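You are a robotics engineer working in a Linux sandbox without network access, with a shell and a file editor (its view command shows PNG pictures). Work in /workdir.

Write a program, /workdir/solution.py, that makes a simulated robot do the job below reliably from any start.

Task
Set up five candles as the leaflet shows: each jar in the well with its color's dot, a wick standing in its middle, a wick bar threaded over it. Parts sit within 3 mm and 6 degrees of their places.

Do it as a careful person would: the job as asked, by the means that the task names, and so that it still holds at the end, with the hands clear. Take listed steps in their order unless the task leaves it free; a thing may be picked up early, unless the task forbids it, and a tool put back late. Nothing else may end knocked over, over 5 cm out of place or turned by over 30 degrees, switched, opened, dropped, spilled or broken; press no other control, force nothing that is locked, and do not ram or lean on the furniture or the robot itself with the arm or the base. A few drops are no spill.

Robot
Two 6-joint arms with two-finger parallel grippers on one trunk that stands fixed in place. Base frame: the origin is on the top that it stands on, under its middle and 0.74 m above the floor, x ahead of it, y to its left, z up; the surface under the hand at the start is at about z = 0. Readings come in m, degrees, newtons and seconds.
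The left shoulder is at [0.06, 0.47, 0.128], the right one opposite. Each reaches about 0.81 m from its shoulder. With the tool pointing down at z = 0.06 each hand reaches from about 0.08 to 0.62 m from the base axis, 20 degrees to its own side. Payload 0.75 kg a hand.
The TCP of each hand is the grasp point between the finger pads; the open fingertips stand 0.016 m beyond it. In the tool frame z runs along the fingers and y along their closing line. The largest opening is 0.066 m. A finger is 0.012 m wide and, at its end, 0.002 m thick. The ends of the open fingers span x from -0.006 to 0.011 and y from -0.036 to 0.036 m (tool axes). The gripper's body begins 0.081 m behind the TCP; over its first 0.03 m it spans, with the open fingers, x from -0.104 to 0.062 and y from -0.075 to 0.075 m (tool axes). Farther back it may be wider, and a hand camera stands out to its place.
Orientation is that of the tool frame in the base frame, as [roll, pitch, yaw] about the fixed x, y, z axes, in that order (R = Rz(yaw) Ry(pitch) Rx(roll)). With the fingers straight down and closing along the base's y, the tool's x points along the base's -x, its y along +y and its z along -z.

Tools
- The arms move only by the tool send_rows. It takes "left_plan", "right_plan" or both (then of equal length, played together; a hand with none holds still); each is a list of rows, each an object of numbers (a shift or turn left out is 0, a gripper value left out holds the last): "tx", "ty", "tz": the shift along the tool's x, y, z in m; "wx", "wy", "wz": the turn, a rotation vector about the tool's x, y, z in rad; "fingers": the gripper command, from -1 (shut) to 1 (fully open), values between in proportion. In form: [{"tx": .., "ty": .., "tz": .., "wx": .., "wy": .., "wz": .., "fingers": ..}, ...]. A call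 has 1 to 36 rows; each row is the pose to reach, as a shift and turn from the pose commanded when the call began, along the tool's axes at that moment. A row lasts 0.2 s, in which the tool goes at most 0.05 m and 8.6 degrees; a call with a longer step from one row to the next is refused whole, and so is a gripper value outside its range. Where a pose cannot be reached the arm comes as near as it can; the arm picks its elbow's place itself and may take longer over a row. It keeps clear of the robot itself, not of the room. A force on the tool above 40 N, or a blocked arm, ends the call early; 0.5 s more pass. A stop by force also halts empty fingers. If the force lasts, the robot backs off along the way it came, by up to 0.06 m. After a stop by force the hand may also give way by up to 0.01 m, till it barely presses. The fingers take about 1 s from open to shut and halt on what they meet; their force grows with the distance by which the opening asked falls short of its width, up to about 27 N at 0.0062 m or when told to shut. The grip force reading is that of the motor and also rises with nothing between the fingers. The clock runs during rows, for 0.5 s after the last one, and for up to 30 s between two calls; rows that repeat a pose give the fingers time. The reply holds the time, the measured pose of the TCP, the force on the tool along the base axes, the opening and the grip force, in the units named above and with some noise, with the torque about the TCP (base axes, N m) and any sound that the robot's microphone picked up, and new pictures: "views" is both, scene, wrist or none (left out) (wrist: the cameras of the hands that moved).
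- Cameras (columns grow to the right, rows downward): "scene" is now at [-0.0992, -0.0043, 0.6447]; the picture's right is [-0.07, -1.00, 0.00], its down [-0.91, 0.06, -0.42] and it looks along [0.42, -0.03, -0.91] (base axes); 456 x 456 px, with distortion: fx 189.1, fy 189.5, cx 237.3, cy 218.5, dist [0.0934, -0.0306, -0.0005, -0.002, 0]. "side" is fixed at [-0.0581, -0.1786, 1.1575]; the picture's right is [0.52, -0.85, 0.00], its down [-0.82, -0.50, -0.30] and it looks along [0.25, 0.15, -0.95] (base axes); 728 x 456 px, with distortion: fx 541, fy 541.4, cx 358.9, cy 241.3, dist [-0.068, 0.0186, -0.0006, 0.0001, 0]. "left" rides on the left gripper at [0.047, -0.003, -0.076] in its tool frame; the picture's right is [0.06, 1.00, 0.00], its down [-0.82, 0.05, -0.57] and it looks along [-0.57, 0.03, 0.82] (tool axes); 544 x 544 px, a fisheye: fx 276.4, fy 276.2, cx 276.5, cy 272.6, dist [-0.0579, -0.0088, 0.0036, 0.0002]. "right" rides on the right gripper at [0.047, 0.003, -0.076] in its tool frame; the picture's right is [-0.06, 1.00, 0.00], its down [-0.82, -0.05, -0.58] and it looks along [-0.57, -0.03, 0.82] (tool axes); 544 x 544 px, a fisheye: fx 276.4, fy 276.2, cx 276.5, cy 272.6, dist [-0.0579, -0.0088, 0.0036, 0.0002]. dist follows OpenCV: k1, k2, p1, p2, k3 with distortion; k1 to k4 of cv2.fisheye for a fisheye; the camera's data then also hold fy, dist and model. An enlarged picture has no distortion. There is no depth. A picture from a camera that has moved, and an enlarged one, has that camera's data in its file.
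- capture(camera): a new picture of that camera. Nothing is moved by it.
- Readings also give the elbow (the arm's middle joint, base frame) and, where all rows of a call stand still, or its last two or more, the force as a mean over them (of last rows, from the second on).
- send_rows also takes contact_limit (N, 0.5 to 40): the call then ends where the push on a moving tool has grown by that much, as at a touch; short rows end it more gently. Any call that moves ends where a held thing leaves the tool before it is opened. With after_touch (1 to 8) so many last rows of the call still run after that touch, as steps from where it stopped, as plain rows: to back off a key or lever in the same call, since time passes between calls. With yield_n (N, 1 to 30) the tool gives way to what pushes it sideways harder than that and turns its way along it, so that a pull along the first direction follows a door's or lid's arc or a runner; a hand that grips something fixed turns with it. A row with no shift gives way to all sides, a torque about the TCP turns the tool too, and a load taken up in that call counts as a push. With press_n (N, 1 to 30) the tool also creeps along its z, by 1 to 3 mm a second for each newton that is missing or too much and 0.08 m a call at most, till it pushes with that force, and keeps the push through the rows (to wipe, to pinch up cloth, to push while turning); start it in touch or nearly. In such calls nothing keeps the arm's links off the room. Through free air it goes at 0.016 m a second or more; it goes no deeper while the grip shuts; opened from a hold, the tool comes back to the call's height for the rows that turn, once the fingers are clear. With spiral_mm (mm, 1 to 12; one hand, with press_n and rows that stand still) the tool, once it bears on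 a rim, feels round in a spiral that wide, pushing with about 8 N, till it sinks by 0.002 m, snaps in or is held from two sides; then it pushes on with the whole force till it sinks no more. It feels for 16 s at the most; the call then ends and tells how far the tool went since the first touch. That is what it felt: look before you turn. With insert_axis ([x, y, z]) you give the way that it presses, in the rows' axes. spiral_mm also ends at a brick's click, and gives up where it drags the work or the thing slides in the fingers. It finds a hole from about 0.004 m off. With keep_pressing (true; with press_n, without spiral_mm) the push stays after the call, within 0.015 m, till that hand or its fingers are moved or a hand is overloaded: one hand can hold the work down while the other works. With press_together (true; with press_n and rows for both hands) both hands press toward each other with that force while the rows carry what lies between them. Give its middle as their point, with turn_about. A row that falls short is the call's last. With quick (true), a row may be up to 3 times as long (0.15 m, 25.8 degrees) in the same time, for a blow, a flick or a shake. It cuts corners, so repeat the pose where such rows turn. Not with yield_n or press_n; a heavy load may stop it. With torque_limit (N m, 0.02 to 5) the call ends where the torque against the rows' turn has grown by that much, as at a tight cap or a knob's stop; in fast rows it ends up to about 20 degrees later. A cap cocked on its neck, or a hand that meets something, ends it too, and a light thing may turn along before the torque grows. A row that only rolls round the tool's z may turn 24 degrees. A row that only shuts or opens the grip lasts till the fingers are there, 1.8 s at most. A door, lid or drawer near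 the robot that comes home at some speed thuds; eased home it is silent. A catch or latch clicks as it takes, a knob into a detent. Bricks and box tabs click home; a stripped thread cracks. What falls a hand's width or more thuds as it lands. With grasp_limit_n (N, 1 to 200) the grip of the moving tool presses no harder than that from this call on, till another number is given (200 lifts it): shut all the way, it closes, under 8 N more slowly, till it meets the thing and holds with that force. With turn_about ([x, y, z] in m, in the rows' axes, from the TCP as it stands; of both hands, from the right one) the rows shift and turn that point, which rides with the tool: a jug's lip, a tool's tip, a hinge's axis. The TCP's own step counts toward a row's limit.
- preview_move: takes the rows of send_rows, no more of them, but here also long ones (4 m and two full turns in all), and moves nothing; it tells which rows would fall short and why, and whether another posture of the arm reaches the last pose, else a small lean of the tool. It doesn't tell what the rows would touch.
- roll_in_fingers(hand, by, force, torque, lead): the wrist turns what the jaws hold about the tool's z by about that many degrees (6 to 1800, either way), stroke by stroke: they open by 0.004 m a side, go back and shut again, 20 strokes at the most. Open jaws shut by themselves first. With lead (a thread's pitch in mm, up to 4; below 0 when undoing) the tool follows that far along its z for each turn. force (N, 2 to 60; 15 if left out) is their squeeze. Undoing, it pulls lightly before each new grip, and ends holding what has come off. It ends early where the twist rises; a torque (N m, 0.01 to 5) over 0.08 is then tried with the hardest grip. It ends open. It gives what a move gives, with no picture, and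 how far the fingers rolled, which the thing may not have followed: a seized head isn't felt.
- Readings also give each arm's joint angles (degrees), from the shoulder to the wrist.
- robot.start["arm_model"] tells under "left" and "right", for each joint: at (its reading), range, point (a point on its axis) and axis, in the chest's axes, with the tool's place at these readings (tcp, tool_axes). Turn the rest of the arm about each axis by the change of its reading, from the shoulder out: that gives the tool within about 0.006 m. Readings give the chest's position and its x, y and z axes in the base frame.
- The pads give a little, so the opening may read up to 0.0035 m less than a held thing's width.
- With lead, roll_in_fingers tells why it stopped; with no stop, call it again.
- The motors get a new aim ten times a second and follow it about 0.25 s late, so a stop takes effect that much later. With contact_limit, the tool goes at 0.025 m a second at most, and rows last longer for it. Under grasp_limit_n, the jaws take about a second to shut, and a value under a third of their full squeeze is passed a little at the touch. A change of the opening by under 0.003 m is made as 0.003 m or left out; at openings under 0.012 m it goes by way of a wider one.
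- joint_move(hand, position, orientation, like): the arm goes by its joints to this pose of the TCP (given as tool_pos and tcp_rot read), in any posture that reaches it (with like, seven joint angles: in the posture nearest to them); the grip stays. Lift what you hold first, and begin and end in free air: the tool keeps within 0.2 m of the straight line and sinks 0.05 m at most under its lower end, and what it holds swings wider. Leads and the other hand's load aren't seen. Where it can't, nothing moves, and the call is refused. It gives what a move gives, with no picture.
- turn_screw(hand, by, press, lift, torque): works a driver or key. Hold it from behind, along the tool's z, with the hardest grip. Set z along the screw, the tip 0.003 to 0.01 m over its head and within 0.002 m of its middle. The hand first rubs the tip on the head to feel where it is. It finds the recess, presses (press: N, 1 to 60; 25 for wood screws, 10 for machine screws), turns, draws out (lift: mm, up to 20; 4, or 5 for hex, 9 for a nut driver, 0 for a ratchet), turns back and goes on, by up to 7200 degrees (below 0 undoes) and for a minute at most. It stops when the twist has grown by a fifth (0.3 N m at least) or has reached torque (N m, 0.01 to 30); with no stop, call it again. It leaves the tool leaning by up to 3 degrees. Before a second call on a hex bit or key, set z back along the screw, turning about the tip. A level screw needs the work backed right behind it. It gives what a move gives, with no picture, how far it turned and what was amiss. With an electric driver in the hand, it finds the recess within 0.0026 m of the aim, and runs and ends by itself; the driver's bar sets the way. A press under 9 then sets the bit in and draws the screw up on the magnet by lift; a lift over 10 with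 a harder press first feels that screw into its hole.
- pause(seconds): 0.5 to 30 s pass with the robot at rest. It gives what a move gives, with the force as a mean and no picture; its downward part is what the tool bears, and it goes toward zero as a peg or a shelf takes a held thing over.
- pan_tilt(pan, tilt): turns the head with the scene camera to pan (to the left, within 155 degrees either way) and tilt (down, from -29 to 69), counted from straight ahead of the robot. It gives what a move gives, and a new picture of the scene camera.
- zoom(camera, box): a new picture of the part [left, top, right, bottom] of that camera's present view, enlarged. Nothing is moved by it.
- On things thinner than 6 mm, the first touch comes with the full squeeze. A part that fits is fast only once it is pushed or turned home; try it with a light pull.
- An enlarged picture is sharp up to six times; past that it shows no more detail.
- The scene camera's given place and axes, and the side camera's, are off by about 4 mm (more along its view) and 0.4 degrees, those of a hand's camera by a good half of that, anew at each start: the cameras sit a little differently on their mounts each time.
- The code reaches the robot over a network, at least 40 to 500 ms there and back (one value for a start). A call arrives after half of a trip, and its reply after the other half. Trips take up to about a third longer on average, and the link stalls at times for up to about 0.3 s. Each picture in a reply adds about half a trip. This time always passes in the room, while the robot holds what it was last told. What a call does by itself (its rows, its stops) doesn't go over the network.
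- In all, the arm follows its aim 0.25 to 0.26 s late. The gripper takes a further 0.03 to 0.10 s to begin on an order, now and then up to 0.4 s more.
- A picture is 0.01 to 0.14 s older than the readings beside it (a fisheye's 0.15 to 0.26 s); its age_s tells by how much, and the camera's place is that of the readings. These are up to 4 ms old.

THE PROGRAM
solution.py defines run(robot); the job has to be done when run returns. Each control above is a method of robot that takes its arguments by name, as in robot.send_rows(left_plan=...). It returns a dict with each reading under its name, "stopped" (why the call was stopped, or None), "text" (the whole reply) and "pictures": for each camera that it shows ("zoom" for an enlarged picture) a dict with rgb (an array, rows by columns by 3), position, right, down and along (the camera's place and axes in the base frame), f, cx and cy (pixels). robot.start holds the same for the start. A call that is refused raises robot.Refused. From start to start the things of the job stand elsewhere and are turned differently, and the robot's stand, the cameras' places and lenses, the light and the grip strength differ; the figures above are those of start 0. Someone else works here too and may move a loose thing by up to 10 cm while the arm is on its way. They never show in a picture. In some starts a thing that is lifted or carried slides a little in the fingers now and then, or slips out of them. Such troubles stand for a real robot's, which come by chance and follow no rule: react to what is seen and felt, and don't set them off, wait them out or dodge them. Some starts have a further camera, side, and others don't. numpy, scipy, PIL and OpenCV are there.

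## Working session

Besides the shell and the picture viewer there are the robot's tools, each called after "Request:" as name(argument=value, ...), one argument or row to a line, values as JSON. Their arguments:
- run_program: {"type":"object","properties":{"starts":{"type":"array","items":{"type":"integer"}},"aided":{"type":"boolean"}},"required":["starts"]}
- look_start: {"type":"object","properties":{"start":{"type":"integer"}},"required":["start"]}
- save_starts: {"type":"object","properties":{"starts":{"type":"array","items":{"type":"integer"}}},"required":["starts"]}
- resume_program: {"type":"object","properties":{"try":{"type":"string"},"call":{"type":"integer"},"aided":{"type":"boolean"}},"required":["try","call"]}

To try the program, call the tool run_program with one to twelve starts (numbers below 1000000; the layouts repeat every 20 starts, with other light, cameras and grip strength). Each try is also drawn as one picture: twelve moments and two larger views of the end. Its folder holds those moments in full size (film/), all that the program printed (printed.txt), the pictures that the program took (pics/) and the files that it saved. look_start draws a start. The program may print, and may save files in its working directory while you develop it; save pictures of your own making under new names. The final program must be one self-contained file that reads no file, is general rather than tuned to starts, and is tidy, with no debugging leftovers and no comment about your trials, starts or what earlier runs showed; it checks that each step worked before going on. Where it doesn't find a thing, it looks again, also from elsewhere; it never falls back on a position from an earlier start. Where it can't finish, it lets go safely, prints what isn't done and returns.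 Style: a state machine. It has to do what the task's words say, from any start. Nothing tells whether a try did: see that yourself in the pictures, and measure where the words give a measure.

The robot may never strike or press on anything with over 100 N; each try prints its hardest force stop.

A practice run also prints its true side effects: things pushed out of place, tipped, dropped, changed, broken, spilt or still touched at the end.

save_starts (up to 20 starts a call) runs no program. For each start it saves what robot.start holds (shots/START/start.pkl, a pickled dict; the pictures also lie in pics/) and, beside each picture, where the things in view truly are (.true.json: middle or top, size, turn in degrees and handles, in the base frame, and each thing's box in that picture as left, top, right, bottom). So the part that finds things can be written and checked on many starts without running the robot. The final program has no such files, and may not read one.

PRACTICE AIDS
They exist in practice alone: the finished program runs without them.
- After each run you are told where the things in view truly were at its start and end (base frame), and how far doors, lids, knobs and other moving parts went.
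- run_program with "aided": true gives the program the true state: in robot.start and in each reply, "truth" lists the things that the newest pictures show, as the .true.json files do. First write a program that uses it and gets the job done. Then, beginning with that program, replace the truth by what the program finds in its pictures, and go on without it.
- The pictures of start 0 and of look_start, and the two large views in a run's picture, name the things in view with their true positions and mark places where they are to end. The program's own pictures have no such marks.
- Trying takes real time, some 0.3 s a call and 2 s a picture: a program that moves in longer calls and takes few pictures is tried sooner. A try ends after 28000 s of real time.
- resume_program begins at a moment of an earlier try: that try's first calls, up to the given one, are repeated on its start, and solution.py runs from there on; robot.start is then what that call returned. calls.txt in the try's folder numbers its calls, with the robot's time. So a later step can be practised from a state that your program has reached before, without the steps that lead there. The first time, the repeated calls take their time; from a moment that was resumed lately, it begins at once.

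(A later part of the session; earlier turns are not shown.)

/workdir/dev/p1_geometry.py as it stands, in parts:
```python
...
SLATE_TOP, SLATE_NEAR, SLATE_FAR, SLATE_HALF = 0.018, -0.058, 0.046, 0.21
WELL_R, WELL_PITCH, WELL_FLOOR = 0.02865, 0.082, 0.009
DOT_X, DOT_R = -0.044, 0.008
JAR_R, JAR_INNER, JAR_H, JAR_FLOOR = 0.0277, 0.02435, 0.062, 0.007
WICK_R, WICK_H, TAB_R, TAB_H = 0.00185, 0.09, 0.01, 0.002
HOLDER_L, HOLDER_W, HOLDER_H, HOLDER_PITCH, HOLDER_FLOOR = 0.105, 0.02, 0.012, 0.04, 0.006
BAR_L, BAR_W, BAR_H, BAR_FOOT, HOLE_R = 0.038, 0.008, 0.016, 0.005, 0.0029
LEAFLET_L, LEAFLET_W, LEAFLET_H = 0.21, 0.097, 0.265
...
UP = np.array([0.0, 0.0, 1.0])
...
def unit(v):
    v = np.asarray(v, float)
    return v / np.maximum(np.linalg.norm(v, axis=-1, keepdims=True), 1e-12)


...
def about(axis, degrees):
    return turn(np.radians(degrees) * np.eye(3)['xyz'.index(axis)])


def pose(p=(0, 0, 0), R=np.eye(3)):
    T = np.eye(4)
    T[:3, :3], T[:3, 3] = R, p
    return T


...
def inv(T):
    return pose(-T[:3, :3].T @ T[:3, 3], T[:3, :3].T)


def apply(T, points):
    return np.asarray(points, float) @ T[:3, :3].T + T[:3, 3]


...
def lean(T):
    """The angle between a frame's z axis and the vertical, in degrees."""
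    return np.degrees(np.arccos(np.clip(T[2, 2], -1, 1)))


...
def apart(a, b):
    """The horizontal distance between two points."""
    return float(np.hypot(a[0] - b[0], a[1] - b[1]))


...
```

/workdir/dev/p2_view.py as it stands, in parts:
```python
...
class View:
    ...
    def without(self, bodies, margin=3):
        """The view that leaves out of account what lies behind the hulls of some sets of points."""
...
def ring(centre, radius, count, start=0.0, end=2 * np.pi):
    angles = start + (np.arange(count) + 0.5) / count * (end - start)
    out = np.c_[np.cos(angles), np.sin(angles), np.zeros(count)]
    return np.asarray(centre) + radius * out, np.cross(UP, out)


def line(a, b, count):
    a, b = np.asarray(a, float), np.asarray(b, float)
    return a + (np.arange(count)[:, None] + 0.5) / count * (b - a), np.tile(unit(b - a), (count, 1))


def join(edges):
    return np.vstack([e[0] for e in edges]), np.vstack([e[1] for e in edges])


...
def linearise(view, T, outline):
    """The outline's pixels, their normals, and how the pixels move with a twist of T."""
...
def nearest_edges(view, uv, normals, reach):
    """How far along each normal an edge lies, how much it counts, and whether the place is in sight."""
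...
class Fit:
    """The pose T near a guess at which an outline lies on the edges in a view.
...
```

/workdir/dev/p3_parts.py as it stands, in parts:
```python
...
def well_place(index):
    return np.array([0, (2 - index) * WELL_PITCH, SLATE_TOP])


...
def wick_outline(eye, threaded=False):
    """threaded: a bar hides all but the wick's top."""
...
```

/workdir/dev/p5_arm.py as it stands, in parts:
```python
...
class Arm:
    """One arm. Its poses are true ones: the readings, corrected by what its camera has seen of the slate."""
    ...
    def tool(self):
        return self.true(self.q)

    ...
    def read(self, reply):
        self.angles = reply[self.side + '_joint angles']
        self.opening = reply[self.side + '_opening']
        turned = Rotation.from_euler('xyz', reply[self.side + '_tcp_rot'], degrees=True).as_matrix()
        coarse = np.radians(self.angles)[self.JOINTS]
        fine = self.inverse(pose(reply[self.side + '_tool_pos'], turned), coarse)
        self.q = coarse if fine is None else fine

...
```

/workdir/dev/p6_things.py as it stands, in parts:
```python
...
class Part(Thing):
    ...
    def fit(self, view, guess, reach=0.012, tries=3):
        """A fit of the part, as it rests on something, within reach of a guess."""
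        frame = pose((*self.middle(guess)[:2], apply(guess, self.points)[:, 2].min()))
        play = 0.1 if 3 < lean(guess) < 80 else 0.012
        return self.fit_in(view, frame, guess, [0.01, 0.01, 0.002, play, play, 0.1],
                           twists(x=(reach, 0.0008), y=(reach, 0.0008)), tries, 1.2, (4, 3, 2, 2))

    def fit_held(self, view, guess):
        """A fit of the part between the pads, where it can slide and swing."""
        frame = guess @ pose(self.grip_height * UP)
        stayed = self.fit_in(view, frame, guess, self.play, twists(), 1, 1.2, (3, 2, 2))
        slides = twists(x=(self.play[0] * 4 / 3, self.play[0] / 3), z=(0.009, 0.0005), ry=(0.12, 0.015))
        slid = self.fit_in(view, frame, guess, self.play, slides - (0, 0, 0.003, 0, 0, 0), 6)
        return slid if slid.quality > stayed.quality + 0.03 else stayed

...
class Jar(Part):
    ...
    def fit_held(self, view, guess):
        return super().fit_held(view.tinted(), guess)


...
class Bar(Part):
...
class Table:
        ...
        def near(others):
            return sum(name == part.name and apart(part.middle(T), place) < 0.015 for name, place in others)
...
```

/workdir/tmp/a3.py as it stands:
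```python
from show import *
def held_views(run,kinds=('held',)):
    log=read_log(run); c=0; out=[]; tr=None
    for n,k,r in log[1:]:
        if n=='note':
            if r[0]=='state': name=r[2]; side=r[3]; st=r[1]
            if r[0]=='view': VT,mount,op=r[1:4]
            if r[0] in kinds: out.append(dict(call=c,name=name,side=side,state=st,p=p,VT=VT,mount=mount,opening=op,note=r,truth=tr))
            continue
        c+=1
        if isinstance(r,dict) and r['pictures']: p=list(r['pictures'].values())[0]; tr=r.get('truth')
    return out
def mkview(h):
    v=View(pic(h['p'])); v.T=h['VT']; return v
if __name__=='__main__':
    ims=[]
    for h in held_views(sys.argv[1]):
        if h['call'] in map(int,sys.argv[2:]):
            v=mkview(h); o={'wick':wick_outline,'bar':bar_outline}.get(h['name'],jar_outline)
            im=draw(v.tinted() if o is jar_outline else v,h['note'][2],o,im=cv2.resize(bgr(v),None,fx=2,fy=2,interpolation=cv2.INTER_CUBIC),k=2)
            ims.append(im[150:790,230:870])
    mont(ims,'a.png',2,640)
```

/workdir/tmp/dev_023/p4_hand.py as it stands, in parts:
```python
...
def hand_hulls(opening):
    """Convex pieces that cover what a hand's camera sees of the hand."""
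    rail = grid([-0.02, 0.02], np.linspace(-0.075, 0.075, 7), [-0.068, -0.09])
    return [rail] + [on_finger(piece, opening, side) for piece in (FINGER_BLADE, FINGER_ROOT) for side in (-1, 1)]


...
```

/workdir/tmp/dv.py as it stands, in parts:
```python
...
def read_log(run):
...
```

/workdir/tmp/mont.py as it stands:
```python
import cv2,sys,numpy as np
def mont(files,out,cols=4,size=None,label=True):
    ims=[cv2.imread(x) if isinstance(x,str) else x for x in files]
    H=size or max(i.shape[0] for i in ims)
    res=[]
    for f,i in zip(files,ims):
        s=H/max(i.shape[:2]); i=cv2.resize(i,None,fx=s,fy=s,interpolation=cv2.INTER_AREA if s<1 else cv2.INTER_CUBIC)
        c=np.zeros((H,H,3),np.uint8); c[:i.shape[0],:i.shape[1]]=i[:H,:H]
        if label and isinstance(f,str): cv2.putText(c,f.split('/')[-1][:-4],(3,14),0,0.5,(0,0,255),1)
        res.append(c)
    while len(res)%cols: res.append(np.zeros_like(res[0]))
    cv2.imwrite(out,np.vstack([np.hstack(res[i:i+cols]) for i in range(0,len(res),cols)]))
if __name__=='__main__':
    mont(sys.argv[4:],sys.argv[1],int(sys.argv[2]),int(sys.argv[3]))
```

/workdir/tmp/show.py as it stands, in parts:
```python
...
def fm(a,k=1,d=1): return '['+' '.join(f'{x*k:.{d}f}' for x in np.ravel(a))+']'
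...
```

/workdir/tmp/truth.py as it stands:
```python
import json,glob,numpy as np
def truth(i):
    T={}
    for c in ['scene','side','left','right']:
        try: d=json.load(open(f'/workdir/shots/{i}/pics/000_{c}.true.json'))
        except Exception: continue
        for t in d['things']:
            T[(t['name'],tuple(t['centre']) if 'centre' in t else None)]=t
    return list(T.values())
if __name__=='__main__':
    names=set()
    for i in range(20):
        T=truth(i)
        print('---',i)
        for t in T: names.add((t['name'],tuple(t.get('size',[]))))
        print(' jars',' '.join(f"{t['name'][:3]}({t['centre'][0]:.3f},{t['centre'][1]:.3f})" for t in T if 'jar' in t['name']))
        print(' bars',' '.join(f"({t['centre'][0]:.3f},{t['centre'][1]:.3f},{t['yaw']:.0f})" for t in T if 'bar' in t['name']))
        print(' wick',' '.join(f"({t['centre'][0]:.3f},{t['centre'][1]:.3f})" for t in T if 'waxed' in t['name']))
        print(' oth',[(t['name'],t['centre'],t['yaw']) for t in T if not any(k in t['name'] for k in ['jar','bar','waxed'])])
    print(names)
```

```bash
cd /workdir/tmp; python3 show.py 026_start39 640 870 plan,lose,near,check,review,down,tip | cut -c1-150; python3 show.py 026_start34 478 490 plan,lose,near,check,down | cut -c1-150;  python3 show.py 026_start37 608 622 plan,lose,near,check,down | cut -c1-150; python3 show.py 026_start33 600 900 check,review,lose | cut -c1-100
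```

```text
648 plan bar right cost2.9 tilt0 at[215 -14 87] goal[320 -40 0]
654 near p692 q0.96 [-0.1 0.1 1.1][0.0 0.1 -0.0] lean0.1
656 near p694 q0.92 [-0.2 0.1 -0.3][0.0 0.1 0.1] lean0.1
670 plan wick left cost3.0 tilt0 at[215 64 100] goal[215 66 16]
675 near p713 q1.00 [0.4 0.9 -0.1][-0.2 -0.2 -0.0] lean0.3
676 plan wick right cost3.1 tilt0 at[216 -16 100] goal[216 -16 16]
681 near p719 q1.00 [-0.7 2.1 0.1][0.1 -0.2 0.0] lean0.2
682 plan bar left cost2.1 tilt0 at[341 57 20] goal[215 66 66]
687 near p725 q0.97 [-1.0 0.8 0.9][0.2 0.1 0.3] lean0.2
689 near p727 q1.00 [-0.1 0.5 -0.6][0.3 0.2 0.1] lean0.4
697 tip p735 0.9444 [-0.7 1.0 -0.6] [215.0 66.2 15.4] lean0.5 yaw0
703 down 0.0 [-0.0 0.8 -5.0][1.1 0.4 0.1] lag[0.12 -0.01 -0.34 -0.09 0.20 0.07]
708 down 1000.0 [-0.1 -0.9 -0.3][-0.4 0.3 -0.0] lag[0.19 0.07 -0.01 -0.40 -0.05 0.28]
711 check p749 q0.95 [-0.3 -0.2 0.1][0.0 0.3 -0.1]
712 plan bar right cost2.0 tilt0 at[320 -37 20] goal[216 -16 66]
717 near p755 q1.00 [-0.6 -0.2 0.3][-0.2 0.1 0.1] lean0.2
719 near p757 q0.97 [0.2 -0.1 -0.1][-0.3 0.1 -0.0] lean0.3
727 tip p765 1 [-1.3 0.6 0.1] [214.3 -15.5 16.1] lean0.0 yaw0
732 down 0.0 [-0.5 0.3 -6.8][-1.5 0.4 0.2] lag[-0.14 -0.44 -0.09 0.13 -0.10 -0.01]
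736 down 1000.0 [-0.3 0.1 -0.5][-0.2 0.4 -0.1] lag[0.25 -0.36 0.41 -0.14 -0.55 0.18]
739 check p777 q0.97 [-1.9 -3.5 0.6][0.0 0.1 -2.6]
739 lose p777 bar [215.4 -16.0 66.0] lean0.0 yaw0 -> bar[213.7 -19.6 66.6] lean0.0 yaw178 missing0
740 plan bar right cost5.3 tilt10 at[214 -20 87] goal[216 -16 66]
742 near p780 q0.92 [-0.3 0.1 0.4][-0.0 0.1 -0.0] lean0.1
744 near p782 q0.92 [0.7 -0.1 -1.1][-0.0 0.2 -0.1] lean0.2
752 tip p790 0.9697 [-1.4 0.5 -0.2] [214.6 -15.6 15.8] lean0.3 yaw0
757 down 0.0 [-0.7 -0.1 -5.7][-0.9 0.1 0.1] lag[0.13 -0.09 -0.35 -0.10 0.25 0.12]
762 down 1000.0 [0.0 0.3 -0.7][0.2 0.0 0.0] lag[-0.04 -0.00 -0.06 -0.08 0.16 0.33]
765 check p803 q0.93 [-1.8 -3.5 -0.0][-0.0 0.1 -1.9]
765 lose p803 bar [215.7 -15.9 66.0] lean0.0 yaw0 -> bar[213.9 -19.6 65.9] lean0.0 yaw178 missing0
766 plan bar left cost5.5 tilt10 at[214 -20 87] goal[216 -16 66]
773 near p811 q0.89 [-0.3 -0.1 0.5][0.0 0.2 -0.0] lean0.2
775 near p813 q0.89 [0.0 -0.0 -0.2][-0.0 0.2 0.1] lean0.2
783 tip p821 0.9385 [-2.4 -2.3 0.6] [214.5 -15.9 16.7] lean1.8 yaw0
785 tip p823 0.7869 [-0.2 -1.1 0.4] [214.7 -16.0 16.4] lean0.9 yaw0
793 down 0.0 [-0.2 1.7 -5.9][1.7 0.2 0.3] lag[0.02 -0.27 -0.25 -0.15 -0.11 -0.07]
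797 down 1000.0 [-0.9 -0.9 -0.3][-0.2 0.3 -0.2] lag[0.07 -0.06 0.07 0.12 -0.08 0.31]
800 check p838 q0.95 [-1.0 -0.9 0.2][0.0 0.1 -0.1]
805 review p843 bar 0.6707 [-0.8 -0.7 0.4][-0.0 -0.2 -0.0]
805 review p843 wick 0.6364 [-1.3 0.5 -0.1][0.2 -0.3 0.0]
805 review p843 red jar 0.8333 [-1.0 0.2 0.7][0.1 -0.4 -0.0]
806 review p844 bar 0.9268 [-1.6 -1.1 0.5][-0.0 -0.1 -0.1]
807 review p845 bar 0.9756 [-2.6 0.5 0.8][-0.1 -0.1 -0.5]
808 review p846 bar 0.9255 [-1.4 0.9 0.7][-0.0 -0.2 0.3]
809 review p847 bar 0.9468 [-1.0 2.3 0.5][-0.1 -0.1 0.5]
810 plan bar left cost2.1 tilt0 at[217 66 87] goal[340 60 0]
813 near p851 q0.96 [0.1 -0.1 0.3][-0.0 0.2 -0.0] lean0.2
815 near p853 q0.97 [-0.0 0.1 -0.3][-0.0 0.3 0.1] lean0.3
827 plan wick left cost3.0 tilt0 at[216 65 100] goal[215 66 16]
829 near p867 q0.97 [0.1 -0.1 0.0][-0.2 -0.3 -0.0] lean0.4
830 plan bar left cost2.1 tilt0 at[342 57 20] goal[215 66 66]
832 near p870 q1.00 [-0.4 0.7 1.1][0.2 0.1 0.1] lean0.2
834 near p872 q0.99 [-0.3 0.5 0.0][0.3 0.2 -0.0] lean0.3
842 tip p880 0.9123 [-0.6 1.0 -0.1] [215.2 66.5 15.9] lean0.4 yaw0
847 down 0.0 [-0.8 -0.9 -6.2][0.2 0.6 -0.1] lag[0.03 -0.01 -0.47 -0.04 0.23 -0.17]
851 down 1000.0 [-0.2 -1.1 -0.1][-0.4 0.1 -0.2] lag[0.14 0.10 0.14 0.15 -0.26 -0.00]
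854 check p892 q0.97 [-1.0 0.5 0.5][0.0 0.2 -0.1]
858 review p896 bar 0.7073 [-1.3 0.0 0.4][0.0 -0.2 -0.1]
858 review p896 wick 0.5606 [-1.7 0.5 -0.1][0.1 -0.2 -0.0]
858 review p896 red jar 0.8167 [-1.5 0.4 0.8][0.0 -0.4 -0.0]
859 review p897 bar 0.9268 [-1.6 -1.1 0.5][-0.0 -0.1 -0.1]
860 review p898 bar 0.9756 [-2.6 0.4 0.8][-0.1 -0.1 -0.6]
861 review p899 bar 0.9149 [-1.4 0.9 0.6][-0.0 -0.2 0.3]
862 review p900 bar 0.9468 [-1.0 2.3 0.5][-0.1 -0.1 0.5]
480 down 1000.0 [-1.1 0.5 -0.8][0.1 0.3 -0.1] lag[0.07 -0.03 -0.24 -0.25 -0.13 0.24]
483 check p520 q0.95 [-2.4 2.1 0.3][0.0 0.2 0.1]
483 lose p520 bar [208.9 13.3 66.0] lean0.0 yaw-0 -> bar[206.9 14.4 66.2] lean0.0 yaw180 missing0
484 plan bar left cost4.4 tilt10 at[208 14 87] goal[209 12 66]
486 near p523 q0.93 [-0.0 -0.1 0.3][0.0 0.4 0.0] lean0.4
488 near p525 q0.93 [-0.1 0.1 -0.4][-0.0 0.3 -0.0] lean0.3
608 plan bar left cost7.0 tilt28 at[503 28 21] goal[120 60 0]
614 near p648 q0.52 [-5.9 4.9 0.8][0.0 -0.2 2.3] lean0.2
614 lose p648 bar [505.1 27.9 -0.4] lean0.0 yaw8 -> bar[499.1 33.5 0.9] lean0.0 yaw20 missing0
615 plan bar right cost6.1 tilt35 at[496 32 21] goal[257 -316 66]
622 near p656 q1.00 [0.4 0.5 -1.6][-0.2 0.5 -0.0] lean0.5
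635 check p670 q0.96 [-2.0 0.9 0.0][0.0 0.4 -0.3]
696 check p731 q0.92 [-0.5 0.4 0.9][-0.0 0.0 0.1]
700 review p735 bar 0.7439 [-1.0 -0.8 0.4][0.0 -0.0 -0.1]
700 review p735 wick 0.5909 [0.0 -0.7 -0.1][0.0 -0.1 0.0]
700 review p735 red jar 0.8083 [-0.8 -0.9 0.8][0.1 -0.2 -0.0]
701 review p736 bar 0.9634 [-1.2 1.8 0.6][-0.0 0.0 -0.2]
702 review p737 bar 0.9268 [-1.7 0.5 0.6][-0.1 -0.1 0.0]
703 review p738 bar 0.9574 [-1.8 1.4 0.8][0.1 -0.2 -0.3]
704 review p739 bar 0.9255 [-0.5 1.1 0.7][-0.0 -0.1 0.2]
768 check p803 q0.97 [0.1 -1.9 0.6][-0.0 0.0 -0.3]
772 review p807 bar 0.7439 [0.0 -2.2 0.3][-0.0 -0.0 -0.3]
772 review p807 wick 0.5303 [-2.2 5.1 0.0][0.4 0.1 -0.0]
772 review p807 red jar 0.85 [-0.8 -0.9 0.8][0.1 -0.2 -0.0]
773 review p808 bar 0.9634 [-1.1 1.8 0.6][-0.0 0.0 -0.2]
774 review p809 bar 0.9268 [-1.7 0.5 0.6][-0.1 -0.1 -0.0]
775 review p810 bar 0.9574 [-1.8 1.4 0.8][0.1 -0.2 -0.3]
776 review p811 bar 0.9362 [-0.6 1.1 0.7][-0.0 -0.1 0.2]
829 check p864 q0.93 [-1.2 -0.8 0.6][0.0 0.0 -0.1]
833 review p868 bar 0.7683 [-1.2 -1.1 0.4][-0.0 0.0 0.0]
834 review p869 bar 0.9756 [-1.2 1.8 0.6][-0.0 -0.0 -0.2]
835 review p870 bar 0.9146 [-1.7 0.5 0.6][-0.1 -0.1 0.0]
836 review p871 bar 0.9574 [-1.8 1.4 0.8][0.1 -0.2 -0.3]
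837 review p872 bar 0.9362 [-0.6 1.1 0.7][-0.0 -0.1 0.2]
```

```bash
cd /workdir/tmp; python3 - <<'E'
from a3 import *
log=read_log('026_start39'); c=0
for n,k,r in log[1:]:
    if n=='note': continue
    c+=1
    if 732<=c<=739 or 761<=c<=765:
        if n=='send_rows': print(c,len(k['right_plan']),fm(r['right_tool_pos'],1000),r['right_tcp_rot'],r['right_force'],r['right_opening'],fm([k['right_plan'][-1][a] for a in Arm.ROW_KEYS],1000))
        else: print(c,[(t['name'][:5],t['centre'],t.get('tilt'),t['yaw']) for t in r['truth'] if apart(t['centre'],(0.21,-0.015))<0.03])
R='/workdir/runs/026_start39/pics/'
fs=[glob.glob(R+f'{n}_*.png')[0] for n in (774,777,843)]
ims=[cv2.resize(cv2.imread(f),(544,544)) for f in fs]
cv2.imwrite('a.png',np.hstack(ims))
E
```

```text
732 [('waxed', [0.209, -0.017, 0.061], 0, -89.0), ('yello', [0.21, -0.018, 0.04], 0, 148.0), ('wick ', [0.208, -0.017, 0.101], 1, -180.0)]
733 9 [211.6 -22.1 96.7] [179.3, -2.7, -178.6] [6.2, 14.1, 0.9] 0.0155 [-1.6 -1.1 1.9 -56.4 -21.8 2.8]
734 8 [211.9 -21.9 92.4] [179.3, -2.8, -178.8] [1.4, 4.9, 4.2] 0.0155 [-0.6 -1.3 19.7 35.0 13.3 7.6]
735 7 [211.8 -22.6 85.3] [179.2, -2.7, -178.9] [1.9, 3.0, 11.1] 0.0155 [1.6 -0.1 9.6 1.1 -3.9 -6.2]
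736 [('waxed', [0.209, -0.017, 0.06], 0, -89.0), ('yello', [0.21, -0.018, 0.04], 0, 148.0), ('wick ', [0.21, -0.018, 0.074], 1, 180.0)]
737 2 [211.4 -23.1 82.8] [179.2, -2.7, -178.9] [0.8, 1.2, 5.7] 0.0362 [0.0 0.0 0.0 0.0 0.0 0.0]
738 7 [210.0 -25.7 115.9] [179.7, -3.0, -178.5] [-1.0, -2.7, -8.2] 0.0365 [2.4 0.5 -54.0 -36.8 -13.1 -5.8]
739 [('waxed', [0.209, -0.02, 0.061], 2, -89.0), ('yello', [0.21, -0.019, 0.04], 0, 147.0), ('wick ', [0.209, -0.022, 0.074], 0, 177.0)]
761 8 [211.2 -23.8 84.1] [-179.4, 7.3, -178.9] [1.2, 5.2, 12.6] 0.0155 [2.4 -1.1 19.2 22.1 7.7 1.8]
762 [('waxed', [0.209, -0.017, 0.06], 0, -89.0), ('yello', [0.21, -0.017, 0.039], 0, 147.0), ('wick ', [0.21, -0.018, 0.073], 1, -180.0)]
763 2 [211.1 -23.8 81.3] [-179.1, 7.3, -179.0] [-1.6, -1.7, 3.9] 0.0362 [0.0 0.0 0.0 0.0 0.0 0.0]
764 7 [204.1 -25.5 113.4] [-178.6, 6.9, -178.6] [-0.3, -2.1, -7.5] 0.0365 [1.0 1.1 -53.8 -42.2 -8.1 -4.4]
765 [('waxed', [0.209, -0.02, 0.061], 1, -89.0), ('yello', [0.21, -0.019, 0.04], 0, 147.0), ('wick ', [0.209, -0.022, 0.074], 0, 178.0)]
```

View /workdir/tmp/a.png

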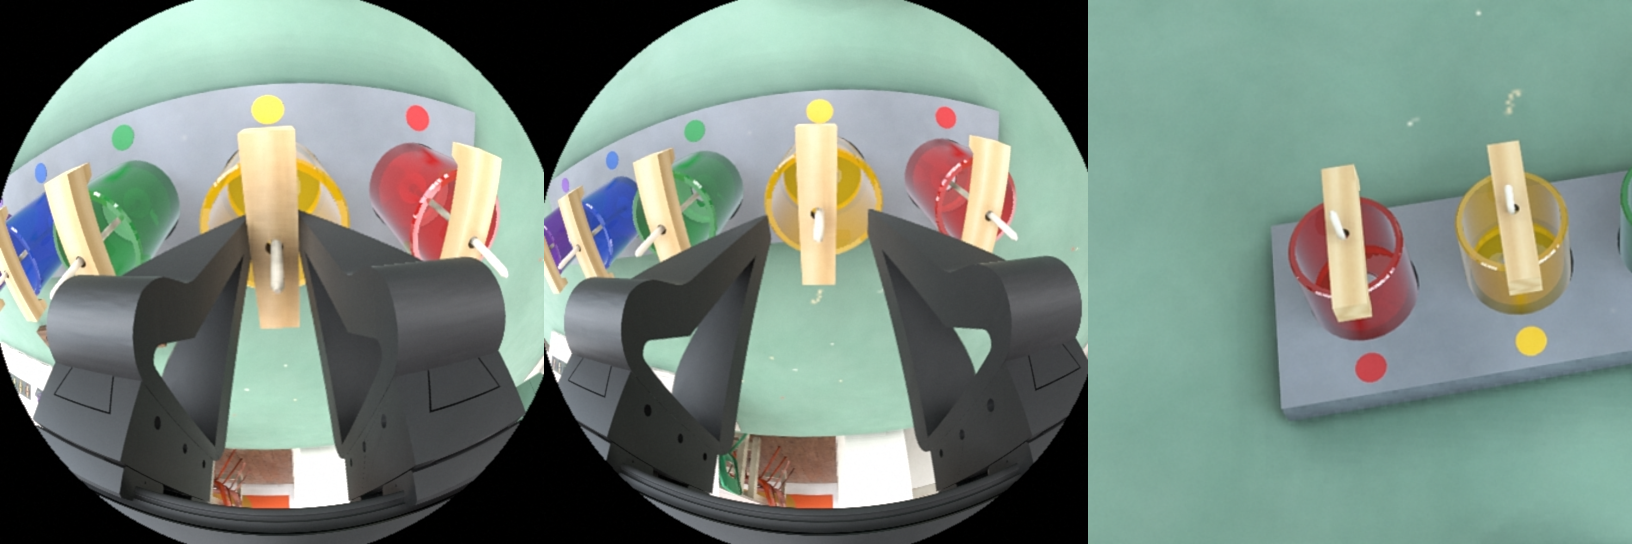

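```bash
cd /workdir/tmp; cat > a26.py <<'E'
from a3 import *
rows=[]
for run in sorted(sum([glob.glob(f'/workdir/runs/{a}*') for a in sys.argv[1:]],[])):
    name=run.split('/')[-1]; log=read_log(name); cur=None; c=0
    for n,k,r in log[1:]:
        if n!='note':
            c+=1
            if isinstance(r,dict) and r['pictures']: tr=r.get('truth')
            continue
        if r[0]=='state': st=r
        if r[0]=='near': near=r[2]
        if r[0]=='gripped' and st[2]=='wick': cur=dict(run=name[-2:],call=c,z=near[2,3],cum=0,steps=[],tilt=180-lean(r[2]))
        if r[0]=='held' and cur:
            d=apply(inv(r[3]),r[2][:3,3])[2]; cur['cum']+=d; cur['steps'].append(d)
            if st[1]=='insert_wick' and len(cur['steps'])>=3:
                mid=apply(r[2],0.045*UP); t=min([t for t in tr if 'waxed' in t['name']],key=lambda t:np.linalg.norm(mid-t['centre']))
                cur['err']=mid[2]-t['centre'][2]; rows.append(cur); cur=None
            if st[1]=='put_down': cur=None
E=np.array([(x['err'],x['err']-x['cum'],x['z'],x['steps'][0],x['cum']-x['steps'][0],x['tilt']/1000) for x in rows])*1000
base=np.where(E[:,2]>10,16,np.where(E[:,2]>3.5,6,0))
print('fit',E[:,0].mean(),E[:,0].std(),'grip',E[:,1].mean(),E[:,1].std(),'near z',(E[:,2]-base).mean(),(E[:,2]-base).std())
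g=E[:,1]-(E[:,2]-base); print('grip with base',g.mean(),g.std())
for x,e in zip(rows,E): print(x['run'],fm(e),end='; ')
E
python3 a26.py 026
```

```text
fit -1.2643158928087919 1.2342384274185407 grip -1.1671258241283682 1.1161554299338252 near z -0.6694316607726242 1.408828600860804
grip with base -0.4976941633557443 1.7483374606971833
31 [-0.3 -2.3 4.2 0.4 1.7 0.3]; 31 [-0.7 -2.1 4.7 1.4 -0.1 0.2]; 31 [-0.6 -1.5 5.1 -1.1 1.9 0.4]; 31 [-0.3 -1.3 5.3 -0.1 1.2 0.3]; 31 [-2.6 -1.9 5.2 0.8 -1.5 0.3]; 32 [-1.7 -2.4 5.0 0.9 -0.2 20.0]; 32 [-1.2 -1.2 -0.3 -0.2 0.1 10.0]; 32 [-1.7 -2.4 5.1 -1.6 2.3 0.3]; 32 [-1.1 -1.9 4.9 -0.6 1.5 0.4]; 32 [-3.2 -1.8 5.6 -1.2 -0.2 0.6]; 32 [-2.8 -1.8 6.2 -1.7 0.7 0.0]; 33 [-1.1 -2.4 3.2 1.0 0.4 20.0]; 33 [-3.8 1.0 17.9 -1.0 -3.9 9.0]; 33 [-2.4 -1.2 4.2 -1.0 -0.2 0.3]; 33 [-1.4 -1.2 4.2 1.2 -1.3 0.4]; 33 [-0.1 -0.5 5.0 -1.3 1.7 0.3]; 33 [-0.2 -0.4 5.2 0.0 0.1 0.1]; 34 [-0.3 -1.2 4.1 -0.2 1.1 10.3]; 34 [-1.1 -0.5 4.4 -0.7 0.1 0.5]; 34 [-0.8 1.0 5.2 -1.7 -0.1 0.2]; 34 [-0.6 0.2 4.8 -1.2 0.5 0.3]; 34 [1.2 -0.4 5.1 -2.9 4.4 0.2]; 34 [-2.2 -2.4 -0.9 0.3 -0.1 10.3]; 35 [-5.1 -3.4 3.0 1.3 -3.1 19.8]; 35 [-1.6 -2.2 4.4 0.5 0.2 0.0]; 35 [-0.6 -1.7 4.7 1.0 0.1 0.4]; 35 [-1.2 -2.0 4.6 0.8 0.0 0.2]; 35 [-3.3 -1.6 5.3 -0.4 -1.3 0.3]; 36 [-2.6 -3.1 3.2 0.7 -0.2 10.0]; 36 [-2.3 -2.8 4.2 0.1 0.3 0.2]; 36 [0.4 0.1 6.3 0.2 0.1 0.1]; 36 [-0.7 -0.6 5.7 0.1 -0.2 0.1]; 36 [-1.5 -1.8 15.4 -0.2 0.5 8.3]; 36 [-0.1 -1.1 5.6 0.8 0.3 0.0]; 37 [-0.7 -1.2 3.5 0.7 -0.1 10.1]; 37 [-2.2 0.1 4.5 -3.0 0.7 0.2]; 37 [-2.2 0.0 5.1 1.9 -4.2 0.2]; 37 [-0.5 1.9 6.4 -0.6 -1.7 0.2]; 37 [-0.6 1.0 5.7 0.1 -1.8 0.3]; 38 [-1.6 -3.1 3.7 1.3 0.2 19.8]; 38 [-1.1 -1.3 5.2 1.3 -1.1 0.2]; 38 [-1.5 -1.6 4.8 -0.0 0.1 0.0]; 38 [-0.9 -0.7 5.4 -0.6 0.5 0.1]; 38 [-2.7 -0.7 5.9 0.7 -2.6 0.2]; 39 [-2.0 -0.2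 3.2 1.1 -3.0 20.1]; 39 [-1.8 -0.7 5.4 0.1 -1.2 0.2]; 39 [-0.3 -1.7 4.7 0.0 1.3 0.2]; 39 [0.5 -1.0 5.1 1.1 0.4 0.2]; 39 [-0.8 -0.0 6.6 -0.4 -0.4 0.2]; 40 [-0.7 -1.3 3.6 0.3 0.2 20.1]; 40 [-1.6 -1.4 4.3 0.8 -1.1 10.1]; 40 [0.5 0.8 -1.3 -0.3 0.0 0.4]; 40 [-2.4 -1.1 3.7 0.1 -1.5 0.4]; 40 [0.6 -0.2 5.2 0.3 0.5 0.2]; 40 [1.0 1.4 6.1 -0.2 -0.2 0.3]; 43 [-1.5 -2.2 3.5 0.4 0.3 30.4]; 43 [-4.0 -1.1 16.2 -0.9 -2.1 8.3]; 43 [-1.2 -2.7 3.3 -0.3 1.7 9.9]; 43 [-2.7 -2.3 3.5 -0.4 -0.0 0.5]; 43 [-3.0 -2.3 3.6 -0.3 -0.4 0.3]; 43 [-1.3 -1.5 4.4 0.3 -0.1 0.2]; 43 [-3.5 -2.4 -1.9 -1.0 -0.1 9.9]; 44 [0.1 -0.9 5.1 0.6 0.3 0.1]; 44 [-0.7 -0.0 4.7 -1.0 0.2 0.1]; 44 [0.4 -0.7 5.0 -0.3 1.4 0.3]; 44 [-0.6 -0.1 5.7 1.2 -1.7 0.1]; 44 [0.1 -1.8 -1.8 0.5 1.4 10.1]; 44 [-1.4 -1.5 -1.2 0.8 -0.6 19.7]; 44 [-0.1 -0.4 5.0 0.9 -0.5 20.1]; 44 [-0.7 -1.8 -1.5 0.8 0.4 30.0]; 44 [-0.8 -1.2 -1.4 -0.4 0.8 0.2]; 
```

```bash
cd /workdir/tmp; cat > a27.py <<'E'
from a3 import *
acc={}
def tip_o(eye): P,T=wick_outline(eye); return P[:10],T[:10]
def tab_o(eye): P,T=wick_outline(eye); return P[-24:],T[-24:]
def rim_o(eye): return ring(JAR_H*UP,JAR_INNER,48)
def hole_o(eye): return ring(BAR_H*UP,HOLE_R,12)
for run in sorted(sum([glob.glob(f'/workdir/runs/{a}*') for a in sys.argv[1:]],[])):
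    name=run.split('/')[-1]; log=read_log(name)
    slate=[r[1] for n,k,r in log if n=='note' and r[0]=='survey'][0]
    ts=[t for n,k,r in log if isinstance(r,dict) for t in (r.get('truth') or []) if 'slate' in t['name']][0]; o=np.array(ts['centre'])+(0.006,0,-0.009)
    for h in held_views(name,('view',)):
        if h['mount'] is None or h['state'] not in('check','thread_bar') : continue
        v=None
        for t in h['truth']:
            p=np.array(t['centre'])-o
            if abs(p[0])>0.003 or t.get('tilt',0)>0: continue
            if 'waxed' in t['name'] and abs(p[2]-0.061)<0.0005: items=[('tip',tip_o,WICK_H-WICK_R),('tab',tab_o,TAB_H)]; z=0.016
            elif 'jar' in t['name'] and abs(p[2]-0.04)<0.0005: items=[('rim',rim_o,JAR_H)]; z=0.009
            else: continue
            T=slate@pose((*p[:2],z))
            if apart(T[:3,3],h['VT'][:3,3])>0.13: continue
            if v is None: v=mkview(h); tool=v.T@inv(h['mount']); v=v.without([apply(tool,x) for x in hand_hulls(h['opening'])])
            for key,ol,zz in items:
                f=Fit(v,T,ol,[0.003,0.003,1e-5,1e-5,1e-5,1e-5],(4,3,2,2))
                if f.matched.mean()>0.75:
                    ray=apply(T,zz*UP)-v.T[:3,3]; e=unit(ray*(1,1,0)); fw=unit(-tool[:3,0]*(1,1,0))
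                    acc.setdefault(key,[]).append(np.r_[(f.place-T[:3,3])[:2]*1000,ray[:2]/-ray[2],fw[:2],zz+z,v.T[2,3]])
pickle.dump(acc,open('acc.pkl','wb'))
for k,v in acc.items():
    v=np.array(v); b=v[:,:2].ravel(); A=np.c_[v[:,2:4].ravel(),v[:,4:6].ravel()]
    w=np.ones(len(b))
    for _ in range(5): c=np.linalg.lstsq(A*w[:,None],b*w,rcond=None)[0]; w=1/np.sqrt(1+((b-A@c)/0.7)**2)
    print(k,len(v),'dz,forward',c,'res',1.48*np.median(np.abs(b-A@c)),'se',0.6*np.sqrt(np.diag(np.linalg.inv(A.T@A))),'slope fw',(v[:,2:4]*v[:,4:6]).sum(1).mean())
E
python3 a27.py 026_start3[1-9] 026_start40
```

```text
rim 353 dz,forward [-0.89 -0.26] res 0.3520306477387268 se [0.06 0.04] slope fw 0.2968966889595185
tip 495 dz,forward [-1.1  -0.26] res 0.44006053193374156 se [0.03 0.03] slope fw 0.5257295218517459
tab 207 dz,forward [-1.8  -0.08] res 0.4069472198977759 se [0.11 0.05] slope fw 0.21279389137528204
```

```bash
cd /workdir/tmp; cat > a28.py <<'E'
from a3 import *
acc={}
def add(key,v,T,P,Tn,out):
    uv,n,sl=linearise(v,T,lambda eye:(P,Tn)); off,w,seen=nearest_edges(v,uv,n,4); gain=np.einsum('ni,nij,nj->n',n,sl[:,:,:3],out)
    d=P-apply(inv(T),v.T[:3,3]); s=(d*out).sum(1)/-d[:,2]
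    for i in np.nonzero(seen&(w>0.5)&(np.abs(gain)>1000))[0]: acc.setdefault((key,float(np.clip(np.round(s[i]/0.25)*0.25,-1,1))),[]).append(off[i]/gain[i]*1000)
for run in sorted(sum([glob.glob(f'/workdir/runs/{a}*') for a in sys.argv[1:]],[])):
    name=run.split('/')[-1]; log=read_log(name)
    slate=[r[1] for n,k,r in log if n=='note' and r[0]=='survey'][0]
    ts=[t for n,k,r in log if isinstance(r,dict) for t in (r.get('truth') or []) if 'slate' in t['name']][0]; o=np.array(ts['centre'])+(0.006,0,-0.009)
    for h in held_views(name,('view',)):
        if h['mount'] is None or h['state'] not in('check','thread_bar') : continue
        v=None
        for t in h['truth']:
            p=np.array(t['centre'])-o
            if abs(p[0])>0.004 or t.get('tilt',0)>0 or apart(apply(slate,p),h['VT'][:3,3])>0.15: continue
            if v is None: v=mkview(h); tool=v.T@inv(h['mount']); v=v.without([apply(tool,x) for x in hand_hulls(h['opening'])])
            if 'bar' in t['name'] and abs(p[2]-0.074)<0.0005:
                T=slate@pose((*p[:2],0.066),about('z',t['yaw']))
                P,Tn=ring(BAR_H*UP,HOLE_R,12); add('hole',v,T,P,Tn,np.cross(Tn,UP))
                for s in(-1,1):
                    P,Tn=line((-0.03,s*BAR_W,BAR_H),(0.03,s*BAR_W,BAR_H),8); add('long',v,T,P,Tn,np.tile((0.,s,0),(8,1)))
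                    P,Tn=line((s*BAR_L,-0.006,BAR_H),(s*BAR_L,0.006,BAR_H),6); add('end',v,T,P,Tn,np.tile((s,0.,0),(6,1)))
                    P,Tn=line((s*BAR_L,-0.006,0),(s*BAR_L,0.006,0),6); add('endlow',v,T,P,Tn,np.tile((s,0.,0),(6,1)))
                    P,Tn=line((-0.02,s*BAR_W,BAR_FOOT),(0.02,s*BAR_W,BAR_FOOT),8); add('longlow',v,T,P,Tn,np.tile((0.,s,0),(8,1)))
            elif 'jar' in t['name'] and abs(p[2]-0.04)<0.0005 and h['state']=='check':
                T=slate@pose((*p[:2],0.009))
                for key,r in(('inner',JAR_INNER),('outer',JAR_R)): P,Tn=ring(JAR_H*UP,r,24); add(key,v,T,P,Tn,np.cross(Tn,UP))
            elif 'waxed' in t['name'] and abs(p[2]-0.061)<0.0005 and h['state']=='check':
                T=slate@pose((*p[:2],0.016)); P,Tn=ring(TAB_H*UP,TAB_R,24); add('tab',v,T,P,Tn,np.cross(Tn,UP))
for k in sorted({k[0] for k in acc}): print(k,' '.join(f"{s:+.2f}:{np.median(acc[k,s]):+.2f}" for s in sorted({x[1] for x in acc if x[0]==k}) if len(acc[k,s])>40))
E
python3 a28.py 026_start3[1-9] 026_start40
```

```text
end -0.50:+0.85 -0.25:+1.09 -0.00:+0.90 +0.25:+0.01 +0.50:-0.42 +0.75:-0.71 +1.00:-1.04
endlow -0.50:+0.85 -0.25:+0.46 -0.00:+0.24 +0.25:+2.03
hole -1.00:+0.55 -0.75:+0.28 -0.50:+0.13 -0.25:-0.10 +0.00:-0.39 +0.25:-0.40 +0.50:-0.47 +0.75:-0.83 +1.00:-1.44
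inner -1.00:+1.21 -0.75:+0.90 -0.50:+0.59 -0.25:+0.37 +0.00:+0.18 +0.25:-0.15 +0.50:-0.29 +0.75:-0.28 +1.00:-0.60
long -1.00:+1.33 -0.75:+0.72 -0.50:+0.62 +0.00:+0.07 +0.50:-0.64 +0.75:-0.60 +1.00:-0.89
longlow -1.00:+1.60 -0.75:+1.00 -0.50:+0.76 +0.00:+0.94 +0.75:+0.02 +1.00:+1.19
outer -1.00:+0.40 -0.75:+0.36 -0.50:+0.15 -0.25:+0.49 +0.00:+0.11 +0.25:-0.30 +0.50:-1.02 +0.75:-1.37 +1.00:-1.75
tab -0.25:+0.37 +0.00:+0.09 +0.25:-0.39 +0.50:-0.91 +0.75:-1.11
```

```bash
cd /workdir/tmp; sed -e "s/not in('check','thread_bar')/not in('check','calibrate','insert_jar','insert_wick')/" -e "s/if abs(p\[0\])>0.004 or t.get('tilt',0)>0 or apart(apply(slate,p),h\['VT'\]\[:3,3\])>0.15: continue/if t.get('tilt',0)>0 or apart(apply(slate,p),h['VT'][:3,3])>0.22 or abs(p[0])>0.16: continue/" -e "s/abs(p\[2\]-0.074)/abs(p[2]-0.008)/; s/0.066),about/0.0),about/; s/abs(p\[2\]-0.04)<0.0005 and h\['state'\]=='check'/abs(p[2]-0.031)<0.0005/; s/(\*p\[:2\],0.009)/(*p[:2],0.0)/; s/np.abs(gain)>1000/np.abs(gain)>600/" a28.py > a29.py; python3 a29.py 026_start3[1-9] 026_start40 | grep -v tab
```

```text
end -1.00:+0.84 -0.75:+0.92 -0.50:+0.76 -0.25:+0.67 +0.00:+0.14 +0.25:+0.11 +0.50:+0.01 +0.75:-0.67 +1.00:-0.62
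endlow -1.00:+0.49 -0.75:+0.64 -0.50:+0.61 -0.25:+0.32 +0.00:+0.53 +0.25:+2.27 +0.50:+1.35 +0.75:+0.96 +1.00:-0.46
hole -1.00:+0.15 -0.75:-0.04 -0.50:-0.17 -0.25:-0.36 -0.00:-0.56 +0.25:-0.63 +0.50:-0.89 +0.75:-0.95 +1.00:-1.12
inner -1.00:+0.29 -0.75:+0.52 -0.50:+0.21 -0.25:+0.47 +0.00:+0.30 +0.25:+2.67 +0.50:+1.85 +0.75:+1.34 +1.00:+0.64
long -1.00:+0.47 -0.75:+0.46 -0.50:+0.01 -0.25:+0.45 -0.00:+0.29 +0.25:-0.09 +0.50:+0.31 +0.75:+0.02 +1.00:-0.30
longlow -1.00:+0.46 -0.75:+0.38 -0.50:-0.08 -0.25:-0.61 -0.00:+0.56 +0.25:+2.56 +0.50:-0.94 +0.75:-0.20 +1.00:-0.34
outer -1.00:+0.46 -0.75:+1.01 -0.50:+0.49 -0.25:+0.23 +0.00:-0.03 +0.25:-0.46 +0.50:-0.90 +0.75:-1.43 +1.00:-2.38
```

```bash
cd /workdir; mkdir -p tmp/dev_026 && cp dev/p*.py tmp/dev_026/; python3 - <<'E'
import re
def sub(f,a,b,n=1):
    s=open(f).read(); assert s.count(a)>=1,(f,a); open(f,'w').write(s.replace(a,b) if n==0 else s.replace(a,b,n))
f='dev/p1_geometry.py'
sub(f,'0.02865, 0.082, 0.009','0.02865, 0.082, 0.0087')
sub(f,'0.0277, 0.02435, 0.062, 0.007','0.0277, 0.0245, 0.0615, 0.007')
sub(f,'WICK_R, WICK_H, TAB_R, TAB_H = 0.00185, 0.09, 0.01, 0.002','WICK_R, WICK_H, TAB_R, TAB_H = 0.00185, 0.0893, 0.01, 0.0005')
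sub(f,'0.038, 0.008, 0.016, 0.005, 0.0029','0.0382, 0.008, 0.0156, 0.005, 0.0026')
E
cd tmp; cat > a30.py <<'E'
from a3 import *
out={}
for run in sorted(sum([glob.glob(f'/workdir/runs/{a}*') for a in sys.argv[1:]],[])):
    name=run.split('/')[-1]; log=read_log(name)
    slate=[r[1] for n,k,r in log if n=='note' and r[0]=='survey'][0]
    ts=[t for n,k,r in log if isinstance(r,dict) for t in (r.get('truth') or []) if 'slate' in t['name']][0]; o=np.array(ts['centre'])+(0.006,0,-0.009)
    last=None
    for h in held_views(name,('check','held')):
        if h['state'] not in('check','insert_jar','insert_wick','thread_bar') or h['note'][0]=='held' and h['state']==last: continue
        last=h['state']
        part={'wick':Wick,'bar':Bar}.get(h['name'],lambda:Jar('red'))(); v=mkview(h); tool=v.T@inv(h['mount'])
        if h['note'][0]=='check':
            well=min(range(5),key=lambda w:apart(apply(slate,well_place(w)),tool[:3,3])); seat=slate@pose((0,well_place(well)[1],part.seat))
            f=part.fit(v.without([apply(tool,x) for x in hand_hulls(h['opening'])]),seat,0.003)
        else: f=part.fit_held(v,h['note'][2])
        H={Jar:0.031,Wick:0.045,Bar:0.008}[type(part)]; mid=apply(f.T,H*UP)
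        true=min([apply(slate,np.array(t['centre'])-o) for t in h['truth']],key=lambda p:np.linalg.norm(p-mid)); e=unit(-tool[:3,0]*(1,1,0))
        if np.linalg.norm(mid-true)<0.006: out.setdefault((type(part).__name__,h['note'][0],180-lean(tool)>6),[]).append(np.r_[np.array([e,np.cross(UP,e),UP])@(mid-true)*1000,f.quality,np.degrees(f.T[:3,2]@e)])
for k,v in sorted(out.items()): print(k,len(v),np.mean(v,0),np.std(v,0))
E
python3 a30.py 026
```

```text
('Bar', 'check', np.False_) 40 [-1.04 -0.06  0.57  0.94  0.08] [0.37 0.32 0.32 0.03 0.12]
('Bar', 'check', np.True_) 27 [-1.21 -0.03  0.4   0.92  0.23] [0.5  0.31 0.29 0.03 0.15]
('Bar', 'held', np.False_) 41 [-0.7  -0.05  0.63  0.93  0.28] [0.73 0.33 0.5  0.02 0.41]
('Bar', 'held', np.True_) 28 [-0.41 -0.15  0.24  0.95  0.43] [0.57 0.31 0.37 0.03 0.2 ]
('Jar', 'check', np.False_) 31 [-0.1  -0.01 -0.59  0.93 -0.21] [0.34 0.37 0.21 0.02 0.23]
('Jar', 'check', np.True_) 30 [ 0.1  -0.07 -0.67  0.82 -0.07] [1.24 0.5  0.73 0.15 0.29]
('Jar', 'held', np.False_) 32 [-0.36 -0.03  0.35  0.85  0.47] [0.25 0.31 0.31 0.06 0.42]
('Jar', 'held', np.True_) 29 [-0.38 -0.    0.16  0.77  0.5 ] [0.3  0.28 0.34 0.08 0.48]
('Wick', 'check', np.False_) 47 [-0.57 -0.09 -0.35  0.96 -0.16] [1.18 0.34 0.31 0.02 0.17]
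('Wick', 'check', np.True_) 15 [-0.42  0.25 -0.35  0.87 -0.21] [0.77 1.   0.44 0.15 0.17]
('Wick', 'held', np.False_) 50 [-0.37  0.   -0.5   0.84 -0.36] [0.47 0.36 1.39 0.03 0.36]
('Wick', 'held', np.True_) 13 [ 0.51  0.1  -1.14  0.87 -0.81] [0.83 0.39 1.33 0.03 0.71]
```

```bash
cd /workdir/tmp; cat > a31.py <<'E'
from a3 import *
import dv
S=[]
for run in sorted(sum([glob.glob(f'/workdir/runs/{a}*') for a in sys.argv[1:]],[])):
    name=run.split('/')[-1]; log=read_log(name)
    slate=[r[1] for n,k,r in log if n=='note' and r[0]=='survey'][0]
    ts=[t for n,k,r in log if isinstance(r,dict) for t in (r.get('truth') or []) if 'slate' in t['name']][0]; o=np.array(ts['centre'])+(0.006,0,-0.009)
    last=None
    for h in held_views(name,('check','held')):
        if h['name']!='bar' or h['state'] not in('check','seat_bar'): continue
        v=mkview(h); tool=v.T@inv(h['mount'])
        if h['note'][0]=='check':
            well=min(range(5),key=lambda w:apart(apply(slate,well_place(w)),tool[:3,3])); g=slate@pose((0,well_place(well)[1],Bar.seat)); v=v.without([apply(tool,x) for x in hand_hulls(h['opening'])])
        else: g=h['note'][2]
        true=min([apply(slate,np.array(t['centre'])-o) for t in h['truth']],key=lambda p:np.linalg.norm(p-apply(g,0.008*UP)))
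        S.append((h['note'][0],v,g,true,180-lean(tool)>6))
def make(L,H,drop,W):
    def o(eye):
        edges = [ring(H * UP, 0.0026, 12)]
        for side in (-1, 1):
            x, y = side * L, side * W
            z = H-drop*(side*eye[0]>L)
            edges += [line((-L, y, H), (L, y, H), 24), line((x, -W, z), (x, W, z), 8)]
            if side * eye[1] > W + 0.25 * eye[2]: edges.append(line((-0.027, y, BAR_FOOT), (0.027, y, BAR_FOOT), 12))
            if side * eye[0] > L + 0.25 * eye[2]: edges.append(line((x, -W, 0), (x, W, 0), 6))
        return join(edges)
    return o
for par in [(38.2,15.6,0,8),(38.6,15.6,0,8),(38.6,15.6,1,8),(38.8,15.6,0,8.1),(38.6,15.6,1,8.15)]:
    dv.bar_outline=make(*np.array(par)/1000); out={}
    for kind,v,g,true,t in S:
        f=Bar().fit(v,g,0.003) if kind=='check' else Bar().fit_held(v,g)
        out.setdefault((kind,bool(t)),[]).append(np.r_[(apply(f.T,0.008*UP)-true)[[0,2]]*1000,f.quality])
    print(par,' '.join(f'{k[0][0]}{int(k[1])}'+fm(np.median(v,0),1,2) for k,v in sorted(out.items())))
E
python3 a31.py 026_start3
```

```text
(38.2, 15.6, 0, 8) c0[-0.97 0.47 0.93] c1[-1.11 0.35 0.93] h0[-0.98 0.74 0.90] h1[-0.59 0.10 0.90]
(38.6, 15.6, 0, 8) c0[-0.61 -0.27 0.95] c1[-1.06 0.21 0.91] h0[-0.90 0.75 0.91] h1[-0.16 -0.13 0.90]
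(38.6, 15.6, 1, 8) c0[-0.56 -0.36 0.93] c1[-1.10 0.17 0.91] h0[-0.83 0.72 0.92] h1[-0.05 0.01 0.89]
(38.8, 15.6, 0, 8.1) c0[-0.35 -1.03 0.93] c1[-0.48 -0.64 0.93] h0[-0.58 -0.05 0.91] h1[0.33 -0.52 0.91]
(38.6, 15.6, 1, 8.15) c0[-0.39 -0.93 0.93] c1[-0.21 -0.85 0.91] h0[-0.54 -0.23 0.89] h1[0.35 -0.89 0.88]
```

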